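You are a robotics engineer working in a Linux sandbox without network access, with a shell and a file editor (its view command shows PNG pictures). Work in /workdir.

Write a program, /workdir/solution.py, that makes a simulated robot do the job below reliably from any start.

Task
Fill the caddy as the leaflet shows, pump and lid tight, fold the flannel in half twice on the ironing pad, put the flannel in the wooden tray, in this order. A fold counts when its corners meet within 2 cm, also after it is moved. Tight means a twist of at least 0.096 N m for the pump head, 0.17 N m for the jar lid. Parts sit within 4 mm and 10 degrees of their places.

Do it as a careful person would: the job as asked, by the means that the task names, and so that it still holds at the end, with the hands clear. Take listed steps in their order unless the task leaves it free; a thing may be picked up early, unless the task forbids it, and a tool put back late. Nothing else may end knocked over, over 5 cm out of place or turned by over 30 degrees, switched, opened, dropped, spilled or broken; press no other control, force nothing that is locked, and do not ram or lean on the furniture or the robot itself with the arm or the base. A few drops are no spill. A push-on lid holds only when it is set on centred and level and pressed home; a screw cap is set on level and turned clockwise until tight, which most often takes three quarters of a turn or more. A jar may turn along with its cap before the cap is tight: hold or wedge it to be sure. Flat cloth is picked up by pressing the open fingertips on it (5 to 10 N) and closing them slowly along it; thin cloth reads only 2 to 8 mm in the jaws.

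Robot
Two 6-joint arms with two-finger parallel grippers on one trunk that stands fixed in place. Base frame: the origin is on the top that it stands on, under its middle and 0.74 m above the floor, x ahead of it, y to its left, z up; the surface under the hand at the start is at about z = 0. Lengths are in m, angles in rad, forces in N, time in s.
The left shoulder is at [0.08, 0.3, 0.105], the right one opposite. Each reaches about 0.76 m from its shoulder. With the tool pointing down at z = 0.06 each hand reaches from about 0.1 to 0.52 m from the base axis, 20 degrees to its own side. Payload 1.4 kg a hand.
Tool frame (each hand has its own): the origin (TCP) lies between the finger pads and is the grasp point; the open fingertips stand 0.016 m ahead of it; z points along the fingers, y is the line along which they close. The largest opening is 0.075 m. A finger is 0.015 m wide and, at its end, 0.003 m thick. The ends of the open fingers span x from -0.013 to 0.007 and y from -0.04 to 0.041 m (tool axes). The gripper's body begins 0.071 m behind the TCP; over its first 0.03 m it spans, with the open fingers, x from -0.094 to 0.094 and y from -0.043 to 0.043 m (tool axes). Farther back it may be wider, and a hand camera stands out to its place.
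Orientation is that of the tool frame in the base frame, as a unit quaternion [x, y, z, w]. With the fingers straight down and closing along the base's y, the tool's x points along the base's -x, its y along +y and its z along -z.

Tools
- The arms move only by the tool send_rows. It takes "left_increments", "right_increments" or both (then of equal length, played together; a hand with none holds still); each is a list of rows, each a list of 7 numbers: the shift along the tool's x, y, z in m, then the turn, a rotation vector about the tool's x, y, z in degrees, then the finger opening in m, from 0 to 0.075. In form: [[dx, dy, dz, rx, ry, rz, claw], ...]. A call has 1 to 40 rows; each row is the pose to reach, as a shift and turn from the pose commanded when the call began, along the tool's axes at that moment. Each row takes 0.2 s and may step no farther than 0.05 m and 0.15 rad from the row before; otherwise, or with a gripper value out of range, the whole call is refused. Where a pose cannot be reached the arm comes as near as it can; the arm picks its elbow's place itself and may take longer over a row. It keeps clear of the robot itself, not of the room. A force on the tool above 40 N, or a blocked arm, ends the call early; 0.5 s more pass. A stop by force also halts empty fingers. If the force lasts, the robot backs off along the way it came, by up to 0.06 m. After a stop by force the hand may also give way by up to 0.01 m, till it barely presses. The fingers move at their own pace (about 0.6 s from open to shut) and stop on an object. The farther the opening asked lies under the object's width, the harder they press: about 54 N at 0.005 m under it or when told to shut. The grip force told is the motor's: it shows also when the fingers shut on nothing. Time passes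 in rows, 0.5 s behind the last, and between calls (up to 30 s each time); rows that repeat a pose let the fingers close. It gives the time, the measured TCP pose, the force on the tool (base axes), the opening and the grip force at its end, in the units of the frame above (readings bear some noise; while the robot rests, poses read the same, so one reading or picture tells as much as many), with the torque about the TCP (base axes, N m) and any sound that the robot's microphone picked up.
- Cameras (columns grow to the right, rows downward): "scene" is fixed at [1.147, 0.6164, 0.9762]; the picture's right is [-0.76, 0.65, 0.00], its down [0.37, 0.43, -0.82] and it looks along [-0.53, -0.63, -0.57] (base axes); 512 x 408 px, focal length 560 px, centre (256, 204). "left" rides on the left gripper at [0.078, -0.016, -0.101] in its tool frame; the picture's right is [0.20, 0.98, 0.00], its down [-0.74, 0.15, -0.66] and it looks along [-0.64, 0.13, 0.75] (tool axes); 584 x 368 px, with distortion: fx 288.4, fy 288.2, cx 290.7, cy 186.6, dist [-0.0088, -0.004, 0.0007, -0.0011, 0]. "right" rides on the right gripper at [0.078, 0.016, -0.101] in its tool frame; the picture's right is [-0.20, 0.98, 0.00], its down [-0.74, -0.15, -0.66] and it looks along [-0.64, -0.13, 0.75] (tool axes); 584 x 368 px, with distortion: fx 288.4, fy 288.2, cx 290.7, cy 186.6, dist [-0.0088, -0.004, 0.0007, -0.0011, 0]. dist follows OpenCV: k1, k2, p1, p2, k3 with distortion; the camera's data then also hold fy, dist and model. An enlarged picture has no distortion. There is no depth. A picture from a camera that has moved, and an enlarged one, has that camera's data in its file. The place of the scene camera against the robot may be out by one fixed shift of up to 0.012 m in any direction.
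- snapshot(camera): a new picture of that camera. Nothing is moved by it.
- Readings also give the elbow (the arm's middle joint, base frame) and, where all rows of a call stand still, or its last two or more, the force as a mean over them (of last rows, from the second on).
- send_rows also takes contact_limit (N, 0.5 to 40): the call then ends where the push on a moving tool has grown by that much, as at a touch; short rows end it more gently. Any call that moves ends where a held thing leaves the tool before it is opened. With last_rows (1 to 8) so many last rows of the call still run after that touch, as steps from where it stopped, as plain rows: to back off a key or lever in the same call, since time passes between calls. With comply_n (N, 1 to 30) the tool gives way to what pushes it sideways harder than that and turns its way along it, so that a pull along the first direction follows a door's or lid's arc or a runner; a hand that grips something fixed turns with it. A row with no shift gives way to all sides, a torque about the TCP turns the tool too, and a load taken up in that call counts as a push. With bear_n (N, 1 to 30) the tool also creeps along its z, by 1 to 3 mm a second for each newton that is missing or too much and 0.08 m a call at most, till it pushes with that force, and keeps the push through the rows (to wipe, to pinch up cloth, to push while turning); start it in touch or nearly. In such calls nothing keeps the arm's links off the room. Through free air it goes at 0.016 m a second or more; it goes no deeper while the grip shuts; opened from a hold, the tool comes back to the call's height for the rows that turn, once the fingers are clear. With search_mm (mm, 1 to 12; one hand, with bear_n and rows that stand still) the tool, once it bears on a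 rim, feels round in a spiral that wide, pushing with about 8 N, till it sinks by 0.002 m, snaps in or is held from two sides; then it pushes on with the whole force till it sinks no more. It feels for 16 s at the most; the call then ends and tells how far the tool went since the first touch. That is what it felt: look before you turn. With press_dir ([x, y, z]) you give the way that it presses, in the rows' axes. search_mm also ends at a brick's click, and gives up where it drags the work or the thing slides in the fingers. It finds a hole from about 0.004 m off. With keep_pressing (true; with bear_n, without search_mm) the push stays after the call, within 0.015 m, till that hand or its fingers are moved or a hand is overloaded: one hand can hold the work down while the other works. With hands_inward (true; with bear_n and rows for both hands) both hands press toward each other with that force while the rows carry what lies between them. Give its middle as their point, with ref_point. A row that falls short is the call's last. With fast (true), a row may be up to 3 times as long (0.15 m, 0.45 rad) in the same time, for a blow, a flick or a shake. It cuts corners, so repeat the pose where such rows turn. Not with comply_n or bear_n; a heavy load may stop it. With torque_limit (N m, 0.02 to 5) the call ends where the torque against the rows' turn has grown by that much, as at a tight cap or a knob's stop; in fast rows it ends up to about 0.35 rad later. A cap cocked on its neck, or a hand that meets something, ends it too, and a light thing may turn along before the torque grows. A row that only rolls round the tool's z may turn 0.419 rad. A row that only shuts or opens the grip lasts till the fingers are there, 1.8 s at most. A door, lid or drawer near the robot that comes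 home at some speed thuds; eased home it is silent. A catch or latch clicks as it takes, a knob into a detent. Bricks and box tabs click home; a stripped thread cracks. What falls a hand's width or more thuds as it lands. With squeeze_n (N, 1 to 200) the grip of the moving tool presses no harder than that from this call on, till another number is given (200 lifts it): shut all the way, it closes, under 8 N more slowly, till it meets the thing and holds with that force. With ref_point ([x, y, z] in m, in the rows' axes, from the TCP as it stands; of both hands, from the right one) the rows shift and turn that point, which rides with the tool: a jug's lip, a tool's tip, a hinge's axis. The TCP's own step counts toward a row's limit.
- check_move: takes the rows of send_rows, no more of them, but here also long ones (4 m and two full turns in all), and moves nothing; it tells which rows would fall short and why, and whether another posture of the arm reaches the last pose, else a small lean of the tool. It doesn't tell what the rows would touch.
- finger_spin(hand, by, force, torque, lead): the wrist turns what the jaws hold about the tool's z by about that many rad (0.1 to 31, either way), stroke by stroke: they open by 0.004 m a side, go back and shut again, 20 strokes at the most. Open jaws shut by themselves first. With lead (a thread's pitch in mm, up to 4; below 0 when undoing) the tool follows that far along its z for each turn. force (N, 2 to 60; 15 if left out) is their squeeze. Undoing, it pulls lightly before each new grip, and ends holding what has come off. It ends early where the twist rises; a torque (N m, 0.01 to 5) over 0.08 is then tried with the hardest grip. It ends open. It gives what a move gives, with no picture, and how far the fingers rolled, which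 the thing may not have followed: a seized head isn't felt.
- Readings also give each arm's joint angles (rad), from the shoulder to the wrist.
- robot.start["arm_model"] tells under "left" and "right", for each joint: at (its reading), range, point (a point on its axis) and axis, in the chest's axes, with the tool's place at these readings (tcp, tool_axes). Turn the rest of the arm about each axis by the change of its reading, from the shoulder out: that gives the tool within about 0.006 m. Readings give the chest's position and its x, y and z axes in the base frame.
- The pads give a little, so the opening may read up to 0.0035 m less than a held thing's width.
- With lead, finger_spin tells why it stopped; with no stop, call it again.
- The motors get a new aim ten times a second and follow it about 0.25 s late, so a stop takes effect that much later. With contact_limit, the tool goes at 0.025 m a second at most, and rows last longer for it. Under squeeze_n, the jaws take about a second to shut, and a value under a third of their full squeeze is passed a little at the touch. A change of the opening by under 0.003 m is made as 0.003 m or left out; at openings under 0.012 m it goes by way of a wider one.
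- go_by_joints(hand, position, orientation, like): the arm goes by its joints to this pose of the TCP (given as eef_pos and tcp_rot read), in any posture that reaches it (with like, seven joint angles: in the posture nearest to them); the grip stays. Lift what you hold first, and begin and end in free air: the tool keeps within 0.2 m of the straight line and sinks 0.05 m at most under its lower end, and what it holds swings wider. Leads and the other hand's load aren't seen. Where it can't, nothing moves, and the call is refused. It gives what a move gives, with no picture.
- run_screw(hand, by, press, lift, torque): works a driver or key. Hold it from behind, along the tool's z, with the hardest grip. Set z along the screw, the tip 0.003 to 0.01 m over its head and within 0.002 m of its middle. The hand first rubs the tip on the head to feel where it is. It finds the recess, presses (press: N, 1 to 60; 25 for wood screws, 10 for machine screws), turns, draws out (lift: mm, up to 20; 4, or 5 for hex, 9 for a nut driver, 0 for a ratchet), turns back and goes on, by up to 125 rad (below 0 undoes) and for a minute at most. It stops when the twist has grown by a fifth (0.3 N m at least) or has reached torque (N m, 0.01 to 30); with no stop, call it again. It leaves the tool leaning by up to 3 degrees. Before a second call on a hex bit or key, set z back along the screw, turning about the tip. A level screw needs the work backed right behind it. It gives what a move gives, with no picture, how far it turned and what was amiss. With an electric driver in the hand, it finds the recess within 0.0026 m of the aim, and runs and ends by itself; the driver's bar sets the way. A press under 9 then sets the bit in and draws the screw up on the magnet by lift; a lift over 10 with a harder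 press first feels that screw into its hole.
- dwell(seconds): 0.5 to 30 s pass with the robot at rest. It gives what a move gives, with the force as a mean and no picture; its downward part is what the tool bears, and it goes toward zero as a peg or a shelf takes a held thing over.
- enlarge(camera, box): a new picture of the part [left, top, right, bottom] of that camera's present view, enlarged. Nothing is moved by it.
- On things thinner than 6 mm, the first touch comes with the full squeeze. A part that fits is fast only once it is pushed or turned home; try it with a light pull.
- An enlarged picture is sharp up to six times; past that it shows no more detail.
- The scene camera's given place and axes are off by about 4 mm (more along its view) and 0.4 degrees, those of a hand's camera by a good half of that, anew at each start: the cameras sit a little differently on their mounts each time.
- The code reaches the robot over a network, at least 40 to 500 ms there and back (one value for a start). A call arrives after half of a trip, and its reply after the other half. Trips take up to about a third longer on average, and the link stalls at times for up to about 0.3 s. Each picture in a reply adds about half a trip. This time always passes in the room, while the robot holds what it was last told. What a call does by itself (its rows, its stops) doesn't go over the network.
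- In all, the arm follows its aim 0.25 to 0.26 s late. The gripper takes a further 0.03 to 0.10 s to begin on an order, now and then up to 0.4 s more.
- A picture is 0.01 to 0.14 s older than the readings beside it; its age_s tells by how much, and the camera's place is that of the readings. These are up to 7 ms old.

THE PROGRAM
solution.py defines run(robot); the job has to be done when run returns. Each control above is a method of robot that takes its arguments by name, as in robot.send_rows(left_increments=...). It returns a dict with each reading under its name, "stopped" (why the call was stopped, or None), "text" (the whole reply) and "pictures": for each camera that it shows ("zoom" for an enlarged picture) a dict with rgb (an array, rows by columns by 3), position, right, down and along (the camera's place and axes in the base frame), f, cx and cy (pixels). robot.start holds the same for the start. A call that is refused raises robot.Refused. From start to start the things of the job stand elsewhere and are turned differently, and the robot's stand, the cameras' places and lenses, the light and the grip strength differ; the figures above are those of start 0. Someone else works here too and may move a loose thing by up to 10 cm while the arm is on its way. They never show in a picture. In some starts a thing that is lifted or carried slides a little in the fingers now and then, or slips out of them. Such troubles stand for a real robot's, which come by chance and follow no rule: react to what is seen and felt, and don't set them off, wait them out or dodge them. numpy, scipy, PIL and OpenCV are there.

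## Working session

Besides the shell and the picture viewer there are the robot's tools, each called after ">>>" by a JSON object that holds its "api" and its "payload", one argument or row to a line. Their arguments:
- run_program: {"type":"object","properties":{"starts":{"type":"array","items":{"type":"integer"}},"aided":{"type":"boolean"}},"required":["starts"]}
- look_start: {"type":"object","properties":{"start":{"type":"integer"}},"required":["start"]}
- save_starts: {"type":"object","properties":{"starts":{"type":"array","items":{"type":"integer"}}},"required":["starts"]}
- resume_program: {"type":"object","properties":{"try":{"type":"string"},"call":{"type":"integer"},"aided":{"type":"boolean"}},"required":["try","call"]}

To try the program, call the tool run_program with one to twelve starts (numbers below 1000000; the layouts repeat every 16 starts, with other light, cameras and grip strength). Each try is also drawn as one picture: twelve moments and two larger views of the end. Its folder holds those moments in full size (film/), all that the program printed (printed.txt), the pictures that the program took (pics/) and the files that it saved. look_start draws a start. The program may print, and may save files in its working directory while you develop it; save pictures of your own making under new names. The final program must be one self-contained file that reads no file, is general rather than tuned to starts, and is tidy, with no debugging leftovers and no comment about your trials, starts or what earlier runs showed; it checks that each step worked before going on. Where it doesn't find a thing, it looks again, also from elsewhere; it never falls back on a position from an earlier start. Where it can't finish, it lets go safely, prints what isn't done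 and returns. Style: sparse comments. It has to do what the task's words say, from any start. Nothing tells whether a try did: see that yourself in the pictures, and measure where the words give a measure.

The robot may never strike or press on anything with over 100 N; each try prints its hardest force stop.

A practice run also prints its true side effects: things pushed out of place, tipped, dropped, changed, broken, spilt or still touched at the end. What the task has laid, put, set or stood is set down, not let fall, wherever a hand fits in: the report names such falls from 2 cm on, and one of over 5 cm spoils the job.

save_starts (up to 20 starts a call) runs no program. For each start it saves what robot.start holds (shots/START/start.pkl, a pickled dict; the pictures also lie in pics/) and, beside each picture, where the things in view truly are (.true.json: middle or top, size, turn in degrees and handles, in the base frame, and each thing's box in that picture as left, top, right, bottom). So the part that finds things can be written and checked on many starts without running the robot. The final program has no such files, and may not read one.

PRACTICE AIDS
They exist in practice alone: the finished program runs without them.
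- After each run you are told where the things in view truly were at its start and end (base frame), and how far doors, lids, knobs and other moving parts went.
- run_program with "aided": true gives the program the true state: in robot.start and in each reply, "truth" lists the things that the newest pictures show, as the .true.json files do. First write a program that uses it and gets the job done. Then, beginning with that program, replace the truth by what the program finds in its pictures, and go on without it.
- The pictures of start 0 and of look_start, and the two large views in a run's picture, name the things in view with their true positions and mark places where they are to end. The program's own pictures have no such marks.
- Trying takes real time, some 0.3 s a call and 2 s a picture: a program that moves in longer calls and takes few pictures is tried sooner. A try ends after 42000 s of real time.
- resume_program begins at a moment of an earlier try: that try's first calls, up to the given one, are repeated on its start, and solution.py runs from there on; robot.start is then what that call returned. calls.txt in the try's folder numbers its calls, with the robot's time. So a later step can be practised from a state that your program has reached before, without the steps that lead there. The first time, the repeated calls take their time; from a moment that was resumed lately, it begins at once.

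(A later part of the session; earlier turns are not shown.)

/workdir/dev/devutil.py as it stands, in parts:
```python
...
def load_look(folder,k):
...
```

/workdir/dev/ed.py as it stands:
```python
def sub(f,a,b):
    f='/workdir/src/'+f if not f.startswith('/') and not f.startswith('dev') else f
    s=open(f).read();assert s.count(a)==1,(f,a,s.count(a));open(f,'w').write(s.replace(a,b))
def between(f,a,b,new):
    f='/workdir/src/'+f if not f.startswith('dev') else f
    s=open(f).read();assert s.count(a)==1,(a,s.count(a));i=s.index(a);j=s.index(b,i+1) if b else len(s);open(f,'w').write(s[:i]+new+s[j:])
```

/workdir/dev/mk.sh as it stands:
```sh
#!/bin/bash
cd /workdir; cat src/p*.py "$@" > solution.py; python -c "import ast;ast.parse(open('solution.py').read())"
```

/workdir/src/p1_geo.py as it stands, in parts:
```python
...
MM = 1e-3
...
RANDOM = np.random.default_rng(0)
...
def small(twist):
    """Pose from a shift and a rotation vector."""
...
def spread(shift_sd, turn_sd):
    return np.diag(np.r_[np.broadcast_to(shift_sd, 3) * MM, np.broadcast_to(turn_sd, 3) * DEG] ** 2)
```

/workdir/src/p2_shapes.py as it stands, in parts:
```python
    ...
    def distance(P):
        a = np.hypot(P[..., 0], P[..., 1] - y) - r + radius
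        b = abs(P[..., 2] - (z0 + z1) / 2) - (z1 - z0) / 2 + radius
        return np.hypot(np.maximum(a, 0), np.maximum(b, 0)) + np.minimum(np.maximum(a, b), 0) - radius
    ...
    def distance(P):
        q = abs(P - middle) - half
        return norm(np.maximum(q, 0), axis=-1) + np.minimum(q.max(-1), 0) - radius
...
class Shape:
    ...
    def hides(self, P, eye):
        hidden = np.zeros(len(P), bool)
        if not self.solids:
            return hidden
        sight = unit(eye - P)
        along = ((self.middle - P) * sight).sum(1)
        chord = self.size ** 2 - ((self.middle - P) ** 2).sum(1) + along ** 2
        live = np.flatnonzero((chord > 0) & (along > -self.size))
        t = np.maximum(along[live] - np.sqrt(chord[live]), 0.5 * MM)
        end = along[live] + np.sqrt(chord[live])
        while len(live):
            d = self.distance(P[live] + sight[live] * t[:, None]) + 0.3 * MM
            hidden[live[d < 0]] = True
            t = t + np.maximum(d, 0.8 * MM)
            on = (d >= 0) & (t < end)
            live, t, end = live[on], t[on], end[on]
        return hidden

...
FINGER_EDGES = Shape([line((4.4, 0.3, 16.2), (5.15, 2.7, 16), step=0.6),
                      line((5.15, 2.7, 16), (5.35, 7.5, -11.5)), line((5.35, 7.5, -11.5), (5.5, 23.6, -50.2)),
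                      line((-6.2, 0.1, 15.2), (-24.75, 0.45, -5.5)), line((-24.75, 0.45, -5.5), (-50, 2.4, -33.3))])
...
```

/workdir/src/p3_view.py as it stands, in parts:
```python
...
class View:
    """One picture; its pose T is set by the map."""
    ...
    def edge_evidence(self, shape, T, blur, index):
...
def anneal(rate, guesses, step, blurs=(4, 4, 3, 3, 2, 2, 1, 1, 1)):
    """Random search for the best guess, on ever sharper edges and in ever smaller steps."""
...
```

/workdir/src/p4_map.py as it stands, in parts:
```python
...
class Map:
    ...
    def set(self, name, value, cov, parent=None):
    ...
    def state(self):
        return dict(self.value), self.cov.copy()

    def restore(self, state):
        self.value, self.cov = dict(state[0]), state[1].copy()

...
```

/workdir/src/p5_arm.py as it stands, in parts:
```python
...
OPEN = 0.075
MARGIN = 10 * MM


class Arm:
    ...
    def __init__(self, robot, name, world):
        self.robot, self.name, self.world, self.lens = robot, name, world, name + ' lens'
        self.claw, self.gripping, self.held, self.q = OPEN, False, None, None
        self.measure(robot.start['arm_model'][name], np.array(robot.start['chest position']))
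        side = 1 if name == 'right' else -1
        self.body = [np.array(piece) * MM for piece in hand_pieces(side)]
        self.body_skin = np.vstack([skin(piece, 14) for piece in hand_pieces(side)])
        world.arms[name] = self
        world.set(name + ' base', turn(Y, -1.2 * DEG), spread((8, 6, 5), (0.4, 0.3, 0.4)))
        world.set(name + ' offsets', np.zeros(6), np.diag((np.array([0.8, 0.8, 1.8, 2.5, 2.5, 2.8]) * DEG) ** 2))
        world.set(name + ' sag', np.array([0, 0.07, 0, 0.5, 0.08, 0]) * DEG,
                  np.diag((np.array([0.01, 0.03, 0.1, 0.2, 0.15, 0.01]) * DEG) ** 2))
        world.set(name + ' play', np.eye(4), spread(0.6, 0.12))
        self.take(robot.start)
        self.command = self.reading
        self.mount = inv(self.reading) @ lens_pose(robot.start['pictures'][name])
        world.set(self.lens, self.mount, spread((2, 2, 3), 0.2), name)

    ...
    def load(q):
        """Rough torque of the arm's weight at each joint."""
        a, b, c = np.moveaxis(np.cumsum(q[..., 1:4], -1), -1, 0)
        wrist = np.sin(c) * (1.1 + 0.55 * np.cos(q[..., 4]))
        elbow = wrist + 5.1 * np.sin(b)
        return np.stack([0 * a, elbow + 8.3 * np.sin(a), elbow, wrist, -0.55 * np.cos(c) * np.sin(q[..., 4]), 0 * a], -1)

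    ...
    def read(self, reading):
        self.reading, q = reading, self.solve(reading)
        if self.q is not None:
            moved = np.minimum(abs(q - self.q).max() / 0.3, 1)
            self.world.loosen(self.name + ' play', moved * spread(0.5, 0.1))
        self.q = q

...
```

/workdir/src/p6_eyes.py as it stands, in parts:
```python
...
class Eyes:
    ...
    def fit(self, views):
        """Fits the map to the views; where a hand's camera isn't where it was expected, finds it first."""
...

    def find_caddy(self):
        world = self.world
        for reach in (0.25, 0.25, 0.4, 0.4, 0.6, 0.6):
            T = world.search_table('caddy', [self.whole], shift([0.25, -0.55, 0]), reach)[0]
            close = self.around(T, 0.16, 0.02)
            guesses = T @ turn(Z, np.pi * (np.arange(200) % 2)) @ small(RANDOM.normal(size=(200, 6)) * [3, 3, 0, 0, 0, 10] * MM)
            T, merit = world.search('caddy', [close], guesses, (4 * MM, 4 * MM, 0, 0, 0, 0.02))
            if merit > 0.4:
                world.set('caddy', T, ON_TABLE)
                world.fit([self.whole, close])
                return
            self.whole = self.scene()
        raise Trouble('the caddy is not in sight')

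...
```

```bash
cd /workdir; python - <<'E'
import cv2,numpy as np
a=[cv2.imread('runs/039_start72/look%03d.jpg'%k) for k in (5,6)]
cv2.imwrite('dev/a.png',cv2.resize(np.vstack(a),None,fx=.85,fy=.85,interpolation=cv2.INTER_AREA))
E
grep -h 'look#[3-6] ' runs/039_start72/log.txt | grep -o 'look#[0-9]*\|dish\[[^]]*\]' | paste -s; echo 69; grep -h 'look#' runs/039_start69/log.txt | grep -o 'look#[0-9]*\|dish\[[^]]*\]\|dis[0-9]*' | paste -s | cut -c1-1200;  grep -h '@ GR' runs/039_start*/log.txt | sed 's/.*GR//' | paste -s | cut -c1-1500
```

```text
look#3	dish[ 3 -4  0]	look#4	dish[ 3 -4  0]	look#5	dish[ 7  3 15]	look#6	dish[10  1 16]
69
look#1	dis8	dis6	dish[-6  3  0]	look#2	dis8	dis6	dis7	dish[-6  3  0]	look#3	dis7	dis9	dish[-6  3  0]	look#4	dis7	dis7	dish[-6  3  0]	look#5	dis8	dish[-7  3  1]	look#6	dis7	dish[-8  2  1]	look#7	dis7	dish[-8  2  1]	look#8	dis8	dish[-4  2 -1]	look#9	dis7	dish[-3  2 -1]	look#10	dis7	dish[-5  2 -1]	look#11	dis7	dish[-4  2 -1]	look#12	dis6	dish[-5  2 -1]	look#13	dis6	dish[-7  2 -2]	look#14	dis6	dish[-7  3 -2]	look#15	dis6	dish[-8  4 -4]	look#16	dis6	dish[-9  3 -2]	look#17	dis6	dish[-10   3  -2]	look#18	dis7	dish[-10   3  -3]	look#19	dis7	dish[-10   4  -3]	look#20	dis7	dish[-11   4  -4]	look#21	dis7	dish[-11   3  -4]	look#22	dis7	dish[-13   6  -6]	look#23	dis6	dish[-14   4  -7]	look#24	dis7	dish[-13   5  -8]	look#25	dis7	dish[-13   5  -8]	look#26	dis8	dish[-13   5  -8]	look#27	dis7	dish[-13   5  -9]	look#28	dis7	dish[-13   6  -8]	look#29	dis7	dish[-13   6  -9]	look#30	dis7	dish[-14   6  -9]	look#31	dis7	dish[-14   6 -10]	look#32	dis8	dish[-14   6 -11]	look#33	dis8	dish[-15   6 -11]	look#34	dis7	dish[-14   6 -11]
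 [-0.6  0.5  0.5] 0.4	 [-0.2 -1.  -0.5] -0.5	 [-18.8  19.8  -2.2] -1.9	 [-2.6  0.2 -1.9] -0.5	 [-1.7  0.  -2.3] 1.2	 [-0.3  0.5  0.9] 0.9	 [-0.7 -0.5  0.5] 0.4	 [-0.8  1.6 -2.9] -2.8	 [-0.8  0.6 -1. ] -0.7	 [ 0.1  1.1 -0.3] -1.7	 [-0.5 -0.6 -1. ] -1.7	 [-1.4  0.8 -1.7] -1.2	 [-1.9  0.1 -0.4] 0.3	 [-0.9 -0.5 -0.8] -0.5	 [ 0.3 -0.6 -0.1] 0.3	 [ 0.6 -0.8 -0.1] 0.7	 [-0.2  0.3 -0.1] 0.2	 [0.6 0.5 0.2] -1.3	 [ 1.7  0.1 -0.1] 0.4	 [ 1.4 -0.5 -0.1] -0.7	 [0.1 0.2 0.5] 1.0	 [-1.   1.  -0.9] -1.9	 [-0.7 -1.3 -0.8] -0.8	 [-1.   0.9 -1.7] -0.8	 [ 1.2 -0.4  2.2] 2.5	 [-0.5 -0.1  1.2] 1.4	 [0.6 0.3 0. ] 3.2	 [0.5 0.2 0.5] 0.3	 [-1.   1.1 -1.1] 1.4	 [-1.4  0.7  0.2] -0.3	 [-1.1  0.4 -1.4] -0.3	 [ 0.   0.1 -2.3] 2.5	 [-0.4 -0.1  0.3] 2.8	 [-0.   0.3  0.3] 3.7	 [ 0.1 -0.9  2.7] 2.5	 [-0.  0. -1.] 1.1
```

View /workdir/dev/a.png

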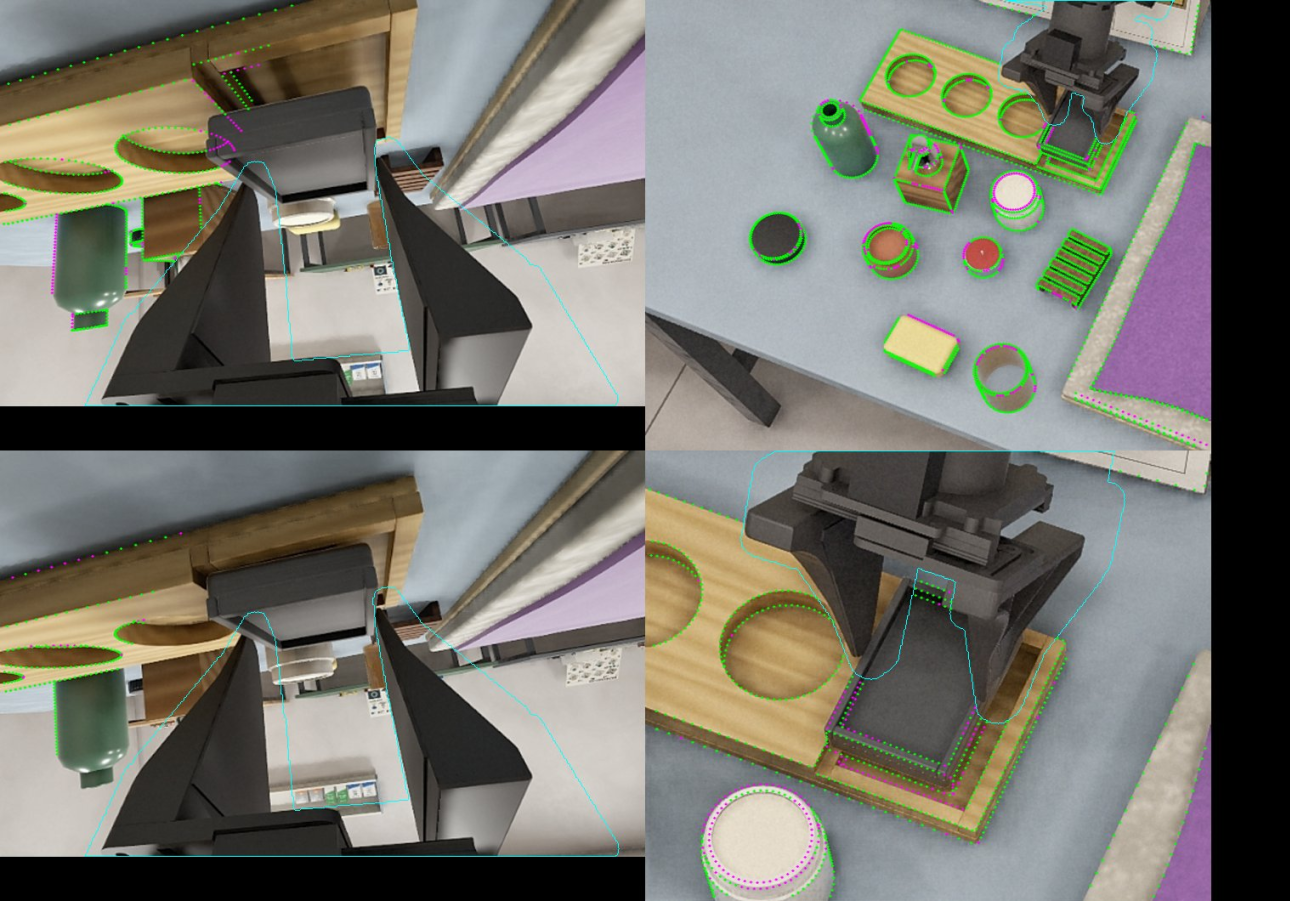

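```bash
cd /workdir; python - <<'E'
exec(open('/workdir/dev/ed.py').read())
sub('p2_shapes.py',"end = along[live] + np.sqrt(chord[live])\n","end = np.minimum(along[live] + np.sqrt(chord[live]), norm(eye - P[live], axis=1))\n")
sub('p2_shapes.py',"        while len(live):\n            d = self.distance(P[live]","        live, t, end = live[t < end], t[t < end], end[t < end]\n        while len(live):\n            d = self.distance(P[live]")
E
echo 75; grep -v 'send_rows\|CKPT\|^ \|^Trace\|> ' runs/039_start75/log.txt | sed 's/ERR.*\(dish\[[^]]*\]\).*/\1/;s/ERR.*//;s/cpu [0-9.]*//;s/ || .*dish\[/ d[/' | cut -c1-110 | head -60
```

```text
75
[5 11] look#1   cad9 fla10 pad10 lea10 bot8 lid9 dis8 res10 hol8 tea8 jar6 soa8 blo9 sha8 pum8 d[-8  1  0]
[6 11] look#2   cad9 fla10 pad10 lea10 bot8 lid9 dis8 res10 hol9 tea8 jar6 soa8 blo9 sha8 pum8 d[-8  1  0]
[6 11] < survey None 
[6 11] @ V 11 True
[6 11] < plan Grip(m8.1 pitch45 yaw-102 side0 way[0. 0. 1.]) [ 0.476  -0.6143 -0.    ] 
[9 18] look#3   cad0 lea9 bot2 lid4 dis6 hol4 tea2 blo4 pum8 fin2 d[-7  1  0]
[10 22]    stroke0 miss [-3.6  0.3 -7.2]
[12 22] look#4   cad8 lea7 bot5 lid7 dis7 hol6 tea7 blo9 pum7 fin2 d[-7  1  0]
[13 26]    stroke miss [-0.3  0.6 -0.8]
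[15 28] @ GR [-1.   1.1 -1.1] 1.4
[15 28] < grasp True 
[19 32] look#5   bot2 dis5 hol3 tea1 soa0 blo3 sha6 pum3 d[-22   7 -12]
[20 45]    stroke0 miss [3.9 0.6 5.6]
[22 45] look#6   lea9 bot4 dis5 hol8 tea4 soa8 blo8 sha9 pum6 d[-8 -1  0]
[23 50]    stroke miss [-1.4  1.  -2.5]
[27 53] look#7   lea7 bot10 dis5 hol7 tea6 soa10 sha9 pum6 d[-8  0  0]
[27 53] @ LOW dish s0 ok [-1,2,1] t1 [230,-615]90
[27 53] < bring None 
[29 57] < release None 
[31 57] look#8   lea8 bot8 lid7 dis8 hol6 tea6 blo9 sha7 pum7 fin2 d[-7 -1  0]
[31 57] < plan Grip(m9.2 pitch38 yaw-86 side0 way[0. 0. 1.]) [ 0.4777 -0.4549 -0.    ] 
[34 60] look#9   lea6 bot8 lid8 dis8 hol7 tea8 blo10 sha8 pum6 fin2 d[-7 -1  0]
[35 63]    stroke0 miss [ 2.5 -1.8  5.3]
[37 63] look#10   lea8 bot8 lid7 dis7 hol7 tea7 soa10 blo9 sha8 pum7 fin1 d[-7 -1  0]
[38 66]    stroke miss [-1.4  0.7  0.1]
[40 68] @ GR [-1.4  0.7  0.2] -0.3
[40 68] < grasp True 
[44 77] look#11   fla7 pad6 dis5 sha4 d[-7  1  0]
[45 81]    stroke0 miss [ 1.6 -0.8  4.2]
[47 81] look#12   fla7 pad6 dis8 sha6 d[-6 -1  1]
[48 84]    stroke miss [ 0.  -0.5 -0.4]
[52 88] look#13   fla5 pad8 dis6 sha6 d[-7  1  0]
[52 88] @ LOW dish s0 ok [1,0,0] t1 [230,-615]90
[52 88] < bring None 
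[54 92] < release None 
[56 92] look#14   fla10 pad7 dis6 soa8 sha5 fin3 d[-7  1  0]
[56 92] < plan Grip(m9.3 pitch0 yaw27 side0 way[0. 0. 1.]) None 
[59 95] look#15   fla9 pad10 dis7 soa5 sha5 fin2 d[-7  1  0]
[60 98]    stroke0 miss [ 0.2 -0.2 -1.8]
[62 98] look#16   fla10 pad10 dis8 soa4 sha9 fin1 d[-7  1  0]
[63 101]    stroke miss [ 1.4 -0.1  3.2]
[64 103]    stroke miss [-0.5  1.1 -1.1]
[66 107] @ GR [-1.1  0.4 -1.4] -0.3
[70 110] look#17   fla10 pad10 dis8 soa4 sha9 fin2 d[-7  1  0]
[70 110] < grasp False 
[70 110] < plan Grip(m9.3 pitch0 yaw27 side0 way[0. 0. 1.]) None 
[73 112] look#18   fla9 pad10 dis8 soa9 sha9 fin2 d[-7  1  0]
[74 115]    stroke0 miss [-0.7  0.4 -1.5]
[76 115] look#19   fla10 pad10 dis8 soa5 sha10 fin1 d[-7  1  0]
[77 118]    stroke miss [ 0.2  0.2 -2.4]
[79 122] @ GR [ 0.   0.1 -2.3] 2.5
[83 125] look#20   fla10 pad10 dis8 soa8 sha9 fin2 d[-7  1  0]
[83 125] < grasp False 
[83 125] < plan Grip(m9.4 pitch0 yaw27 side0 way[0. 0. 1.]) None 
[86 127] look#21   fla9 pad10 dis8 soa9 sha9 fin2 d[-7  1  0]
[87 130]    stroke0 miss [-0.8 -0.4 -1.8]
[89 130] look#22   fla10 pad10 dis8 soa5 sha9 fin2 d[-7  1  0]
[90 133]    stroke miss [0.8 0.  0.9]
[91 134]    stroke miss [-0.5  0.1 -0.4]
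[93 138] @ GR [-0.4 -0.1  0.3] 2.8
```

```bash
cd /workdir; f(){ grep -v 'send_rows\|CKPT\|^ \|^Trace\|> \|look#' $1 | sed 's/cpu [0-9.]*//' | cut -c1-100; }; echo 73; f runs/039_start73/log.txt | tail -32 | head -24 | paste - -; echo 67;  f runs/039_start67/log.txt | head -24 | paste - -
```

```text
73
[42 76] @ GR [-0.5 -0.1  1.2] 1.4	[42 76] < grasp True 
[47 83]    stroke0 miss [1.  0.4 1.6]	[50 86]    stroke miss [-0.6 -0.5  1.4]
[51 88]    stroke0 miss [ 0.1 -0.5  0.1]	[54 90]    stroke miss [-0.9 -0.4 -1.4]
[55 98]    stirred [ 2.  -2.1 -3.1] share 1.00 1.00	[56 98] @ TR rest v3 h-3.1 true1 t0/0 drag3 sh1.0
[58 102]    stroke0 miss [ 0.6 -0.7  2.8]	[61 106]    stroke miss [-0.1  0.2 -1.6]
[63 112] @ TR rest v4 h2.3 true6 t4/0 drag1 sh1.1	[65 115]    stroke0 miss [-0.6  0.1  1.5]
[68 118]    stroke miss [ 1.   0.5 -0.1]	[70 124] @ TR rest v5 h1.8 true6 t4/0 drag0 sh1.1
[72 128]    stroke0 miss [ 0.4 -1.3  1.5]	[74 128] @ !! a move was refused: row 1 steps farther than a row can; nothing moved
[78 137]    stroke0 miss [-0.1  0.2  0.1]	[81 140]    stroke miss [-0.4  1.4 -0.3]
[85 143] @ LOW rest s0 ok [0,0,1] t0 [184,-664]89	[85 143] < bring None 
[87 147] < release None 	[89 147] @ !! there is no room to handle the rest
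[91 147] @ !! there is no room to handle the rest	[93 147] @ !! there is no room to handle the rest
67
[6 10] < survey None 	[6 10] @ V 3 True
[6 10] @ !! there is no room to handle the dish	[8 10] < plan Grip(m8.4 pitch45 yaw-92 side0 way[0. 0. 1.]) [ 0.4778 -0.4695 -0.    ] 
[12 20]    stroke0 miss [0.1 1.1 3.3]	[15 22]    stroke miss [-0.9  0.5 -1. ]
[17 25] @ GR [-0.8  0.6 -1. ] -0.7	[17 25] < grasp True 
[22 37]    stroke0 miss [ 1.4 -0.6  2. ]	[25 43]    stroke miss [ 2.9 -1.  10. ]
[29 46] @ LOW dish s0 FAIL [-5,-5,10] t0 [230,-615]90	[34 54]    stroke0 miss [-3.2 -2.2  3.7]
[37 60]    stroke miss [ 1.  -0.8  0.2]	[41 63] @ LOW dish s0 ok [-2,2,2] t0 [230,-615]90
[41 63] < bring None 	[43 69] < release None 
[45 69] < plan Grip(m10.3 pitch0 yaw-133 side0 way[0. 0. 1.]) None 	[49 81]    stroke0 miss [ 0.8 -0.3  3.5]
[52 83]    stroke miss [-0.2  2.  -1.9]	[54 86] @ GR [ 0.1  1.1 -0.3] -1.7
[54 86] < grasp True 	[59 96]    stroke0 miss [ 1.1 -0.3  1.9]
[62 99]    stroke miss [-0.1 -0.7 -0.7]	[66 102] @ LOW dish s0 ok [0,0,0] t1 [230,-615]90
```

```bash
cd /workdir; python - <<'E'
import cv2,numpy as np
a=[cv2.imread('runs/039_start75/look%03d.jpg'%k) for k in (3,16)]
cv2.imwrite('dev/a.png',cv2.resize(np.vstack(a),None,fx=.8,fy=.8,interpolation=cv2.INTER_AREA))
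E
grep -h '^\[6[5-8] ' runs/039_start75/log.txt | cut -c1-170; grep -h 'look#[12] ' runs/039_start75/log.txt | cut -c1-260;  grep -h '^\[2[0-6] ' runs/039_start67/log.txt | cut -c1-210
```

```text
[65 104]    send_rows 1 {} r p[ 478.7 -460.6   33.5] F[0.2 0.3 0.2] M[-0.01  0.03 -0.01] w67.1 g0  
[66 107]    send_rows 2 {'squeeze_n': 35} r p[ 479.2 -460.9   34.6] F[ 1.3  0.1 -0.3] M[0.02 0.   0.03] w0.3 g0  
[66 107] @ GR [-1.1  0.4 -1.4] -0.3
[67 108]    send_rows 2 {} r p[ 478.5 -460.4   34. ] F[-1.4  0.2 -1. ] M[-0.04 -0.02  0.02] w67.3 g0  
[68 110]    send_rows 5 {} r p[ 477.9 -460.8   77.3] F[ 3.1 -0.6  0.6] M[0. 0. 0.] w67.3 g0  
[5 11] look#1 cpu 0.4  cad9 fla10 pad10 lea10 bot8 lid9 dis8 res10 hol8 tea8 jar6 soa8 blo9 sha8 pum8 || cad9 fla10 pad10 lea9 lid9 dis7 res10 hol8 tea8 jar7 soa6 sha6 fin2 ERR bottle[-9  1  0] jar[-9  3  0] holder[-8  2 -1] tealight[-8  1  0] shade[-8  3 -1] 
[6 11] look#2 cpu 0.6  cad9 fla10 pad10 lea10 bot8 lid9 dis8 res10 hol9 tea8 jar6 soa8 blo9 sha8 pum8 || cad9 fla10 pad10 lea9 lid9 dis6 res10 hol8 tea8 jar7 soa6 sha6 fin2 || cad9 fla10 pad9 tra9 lea10 bot6 lid8 dis6 res9 hol7 tea7 jar9 soa8 blo9 sha8 pum8 ER
[21 34] look#6 cpu 1.7  fla10 pad7 dis10 soa8 sha6 || cad10 fla10 pad10 lea10 lid7 dis7 res10 tea8 jar8 soa7 blo9 sha8 pum8 ERR bottle[-8 -3  0] jar[-6 -1  0] holder[-7 -2 -1] tealight[-7 -3  0] shade[-7 -3 -1]
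[22 37]    send_rows 6 {} r p[ 472.5 -486.1   29.8] F[-5.   3.5 -0.7] M[-0.09 -0.04 -0.01] w54.4 g32  
[22 37]    stroke0 miss [ 1.4 -0.6  2. ]
[24 37] look#7 cpu 3.3 MOVED ['shade'] fla8 pad5 res3 sha9 || fla9 pad9 dis8 res10 tea7 jar7 soa8 sha6 ERR bottle[-8 -2  0] jar[-6  0  0] holder[-7 -2 -1] tealight[-7 -3  0] shade[-10   1   0] dish[-2  7 12] re
[25 43]    send_rows 6 {} r p[ 476.2 -485.1   28.2] F[-2.4  1.1  3.9] M[-0.14  0.11 -0.03] w54.4 g32  
[25 43]    stroke miss [ 2.9 -1.  10. ]
[26 45]    send_rows 6 {} r p[ 476.8 -484.4   24.7] F[-1.7 -1.1  8.9] M[-0.07  0.07  0.  ] w54.4 g33  
```

View /workdir/dev/a.png

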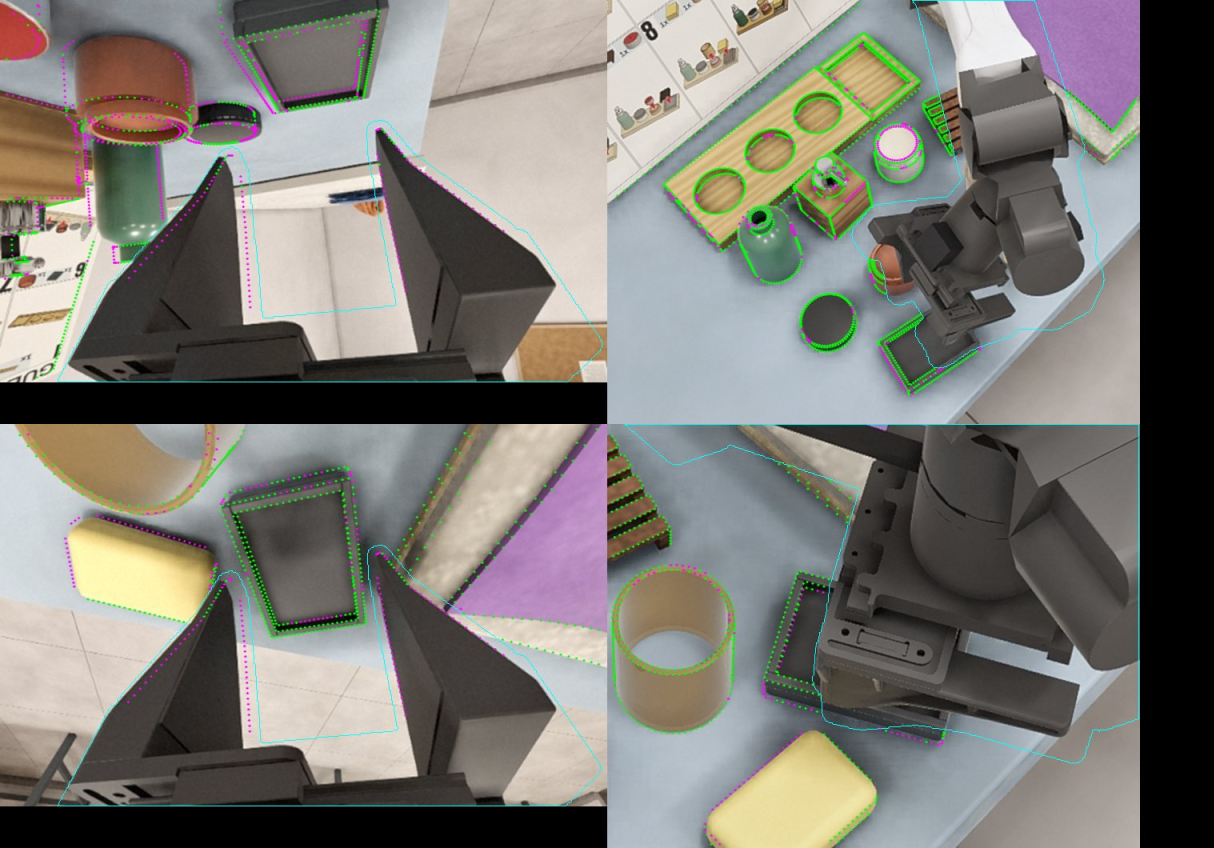

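```bash
cd /workdir; for f in runs/03[689]_*/log.txt; do echo -n "$(echo $f | sed 's/.*start//;s/\/.*//'):$(grep -o 'fin[0-9]*' $f | grep -v 'fin$' | head -12 | sed 's/fin//' | sort -n | sed -n '3p;10p' | paste -s -d,) "; done; echo; cat dev/lib.py; ls shots | paste -s
python - <<'E'
exec(open('/workdir/dev/ed.py').read())
sub('p6_eyes.py',"    def find_caddy(self):",'''    def find_fingers(self, arm, view):
        """Learns from the open fingers how the hand's camera sits on its mount."""
        world = self.world
        fingers, sd = inv(world.value[arm.lens]) @ arm.fingers(np.eye(4), arm.width), np.diag(LENS_DOUBT) ** 0.5

        def rate(twists, blur):
            back = inv(small(twists))
            return sum(view.edge_evidence(FINGER_EDGES, back @ T, blur, slice(None)) for T in fingers) - 0.01 * ((twists / sd) ** 2).sum(1)

        def step(twists, scale):
            return twists + RANDOM.normal(size=twists.shape) * sd * scale / 3

        twist = anneal(rate, RANDOM.normal(size=(1500, 6)) * sd * [1.5, 1.5, 1.5, 0, 0, 0], step)[0]
        world.value[arm.lens] = world.value[arm.lens] @ small(twist)

    def find_caddy(self):''')
sub('p5_arm.py',"self.mount, spread((2, 2, 3), 0.2), name)","self.mount, LENS_DOUBT, name)")
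sub('p5_arm.py',"MARGIN = 10 * MM\n","MARGIN = 10 * MM\nLENS_DOUBT = spread((2.3, 2.3, 3), 0.25)\n")
E
dev/mk.sh
cat > /tmp/f.py <<'E'
exec(open('/workdir/dev/lib.py').read())
import json
ims=[]
for d in sorted(glob.glob('runs/03[689]_*')):
    w,e,R,L,vs,truth=load_look(d,1);out=[]
    for a in (R,L):
        p=json.load(open(d+'/pics/000_%s.json'%a.name));p['rgb']=cv2.imread(d+'/pics/000_%s.png'%a.name)[:,:,::-1]
        if not ims: print(list(p))
        ims.append(1);v=View(p,a.lens);a.width=.0749
        w.things=[];w.set(a.lens,a.mount,LENS_DOUBT,a.name);st=w.state();w.fit([v]);m0=v.match['fingers'].mean()
        w.restore(st);e.find_fingers(a,v);w.fit([v]);out.append('%.1f>%.1f %s'%(m0,v.match['fingers'].mean(),(between(a.mount,w.value[a.lens])[:3]*1000).round().astype(int)))
    print(d[5:],*out)
E
python /tmp/f.py 2>&1 | tail -32
```

```text
10:9,10 12:10 15:10,10 2:10,10 21:10,10 24:10,10 3:10,10 6:10,10 7:10,10 9:10,10 48:10 49:10,10 50:10,10 51:10,10 52:10,10 53:10,10 54:10,10 55:9,10 64:10 65:10 66:10,10 67:10,10 68:10 69:10 70:10 71:10 72:4 73:10,10 74:10 75:2,2 
import glob,pickle,json,time,sys,os
exec(''.join(open(f).read() for f in sorted(glob.glob('/workdir/src/p*.py'))))
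exec(open('/workdir/dev/devutil.py').read())
0	1	10	11	12	13	14	15	2	3	4	5	6	7	8	9
['position', 'right', 'down', 'along', 'f', 'cx', 'cy', 'fy', 'dist', 'model', 'age_s', 'rgb']
036_start10 1.0>0.1 [ 9  6 -3] 1.0>1.0 [-1  1  1]
036_start12 1.0>0.4 [ 8 -5 -6] 1.0>1.0 [ 0  0 -2]
036_start15 1.0>0.2 [5 7 2] 1.0>1.0 [ 2 -2  3]
036_start2 0.9>0.5 [ 2 10 -3] 1.0>1.0 [-1  1  0]
036_start21 1.0>0.5 [-2  8  3] 1.0>1.0 [-1 -2 -1]
036_start24 1.0>0.4 [  5  -5 -10] 1.0>1.0 [ 0 -2  2]
036_start3 1.0>0.5 [-4  7  0] 1.0>1.0 [2 0 0]
036_start6 1.0>0.3 [-6 -3 -5] 1.0>1.0 [ 0  1 -1]
036_start7 1.0>0.6 [ 1 10  0] 1.0>1.0 [ 0 -1  5]
036_start9 1.0>0.1 [7 5 6] 1.0>1.0 [ 0 -2 -3]
038_start48 1.0>0.3 [-3 10 -2] 1.0>1.0 [-1  0  1]
038_start49 1.0>0.3 [ 9 -2  0] 1.0>1.0 [ 1  0 -5]
038_start50 1.0>0.5 [ 1  8 -4] 1.0>1.0 [ 0 -1  5]
038_start51 1.0>0.5 [1 9 4] 1.0>1.0 [0 0 2]
038_start52 1.0>0.3 [-7  9  3] 1.0>1.0 [ 1  0 -2]
038_start53 1.0>0.2 [-2  8  2] 1.0>1.0 [-1  0  2]
038_start54 1.0>0.6 [ 3  6 -2] 1.0>1.0 [0 2 0]
038_start55 1.0>0.5 [ 1 10 -1] 1.0>1.0 [ 2  1 -6]
039_start64 1.0>0.5 [2 9 0] 1.0>1.0 [ 1  3 -1]
039_start65 1.0>0.5 [ 3 11 -4] 1.0>1.0 [1 1 5]
039_start66 1.0>1.0 [-1  3  5] 1.0>1.0 [ 1  0 -2]
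039_start67 1.0>0.5 [0 8 6] 1.0>1.0 [-1  0  3]
039_start68 1.0>0.4 [-8  6  2] 1.0>1.0 [0 1 0]
039_start69 1.0>0.5 [-2  7  5] 1.0>1.0 [ 0  2 -2]
039_start70 1.0>0.3 [-7 -4 -3] 0.2>0.2 [ 1  2 -5]
039_start71 1.0>0.5 [ 0 10 -3] 1.0>1.0 [ 2  2 -1]
039_start72 0.4>0.4 [-7  7  3] 1.0>1.0 [-1 -1  2]
039_start73 1.0>0.1 [7 4 2] 1.0>1.0 [-1 -1  3]
039_start74 1.0>0.3 [9 5 0] 1.0>1.0 [ 2  1 -2]
039_start75 0.2>0.5 [-2  8  3] 1.0>1.0 [ 0  1 -4]
```

```bash
cd /workdir; sed -i 's/w.restore(st);e.find_fingers(a,v)/w.restore(st);v=View(p,a.lens);e.find_fingers(a,v)/' /tmp/f.py; python /tmp/f.py 2>&1 | tail -30 | sed 's/.*_start//' | paste - - -
```

```text
10 1.0>1.0 [-1 -1 -6] 1.0>1.0 [-2  1  1]	12 1.0>1.0 [ 0 -1 -4] 1.0>1.0 [ 0 -1 -2]	15 1.0>1.0 [ 3 -1 -1] 1.0>1.0 [ 1 -2  3]
2 0.9>0.9 [ 1  1 -1] 1.0>1.0 [-1  1  0]	21 1.0>1.0 [-2  1 -1] 1.0>1.0 [-1 -2 -1]	24 1.0>1.0 [-2 -2  4] 1.0>1.0 [ 0 -2  2]
3 1.0>1.0 [ 3 -1  2] 1.0>1.0 [2 0 0]	6 1.0>1.0 [3 0 0] 1.0>1.0 [ 0  1 -1]	7 1.0>1.0 [0 0 3] 1.0>1.0 [ 0 -1  5]
9 1.0>1.0 [-1  0  3] 1.0>1.0 [-1 -2 -3]	48 1.0>1.0 [1 2 0] 1.0>1.0 [-1  0  1]	49 1.0>1.0 [-2 -2  1] 1.0>1.0 [ 1  0 -5]
50 1.0>1.0 [ 0  0 -2] 1.0>1.0 [ 0 -1  5]	51 1.0>1.0 [ 3  1 -3] 1.0>1.0 [0 0 2]	52 1.0>1.0 [ 0 -1  3] 1.0>1.0 [ 1  0 -2]
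53 1.0>1.0 [ 0  1 -1] 1.0>1.0 [-1  0  2]	54 1.0>1.0 [ 1 -4  0] 1.0>1.0 [0 2 0]	55 1.0>1.0 [-1  1  1] 1.0>1.0 [ 2  1 -6]
64 1.0>1.0 [ 1 -2  3] 1.0>1.0 [ 1  3 -1]	65 1.0>1.0 [ 1  0 -2] 1.0>1.0 [1 1 5]	66 1.0>1.0 [-1  3  5] 1.0>1.0 [ 2  0 -2]
67 1.0>1.0 [ 0 -1  0] 1.0>1.0 [-1  0  3]	68 1.0>1.0 [-4  2  0] 1.0>1.0 [0 1 0]	69 1.0>1.0 [-2  0  2] 1.0>1.0 [ 0  2 -2]
70 1.0>1.0 [2 1 0] 0.2>1.0 [3 1 3]	71 1.0>1.0 [-1  0  0] 1.0>1.0 [ 1  2 -1]	72 0.4>1.0 [ 4 -4  2] 1.0>1.0 [-1 -1  2]
73 1.0>1.0 [-1 -3 -1] 1.0>1.0 [-1 -1  3]	74 1.0>1.0 [-1  1  0] 1.0>1.0 [ 2  1 -2]	75 0.2>1.0 [2 2 7] 1.0>1.0 [ 0  1 -4]
```

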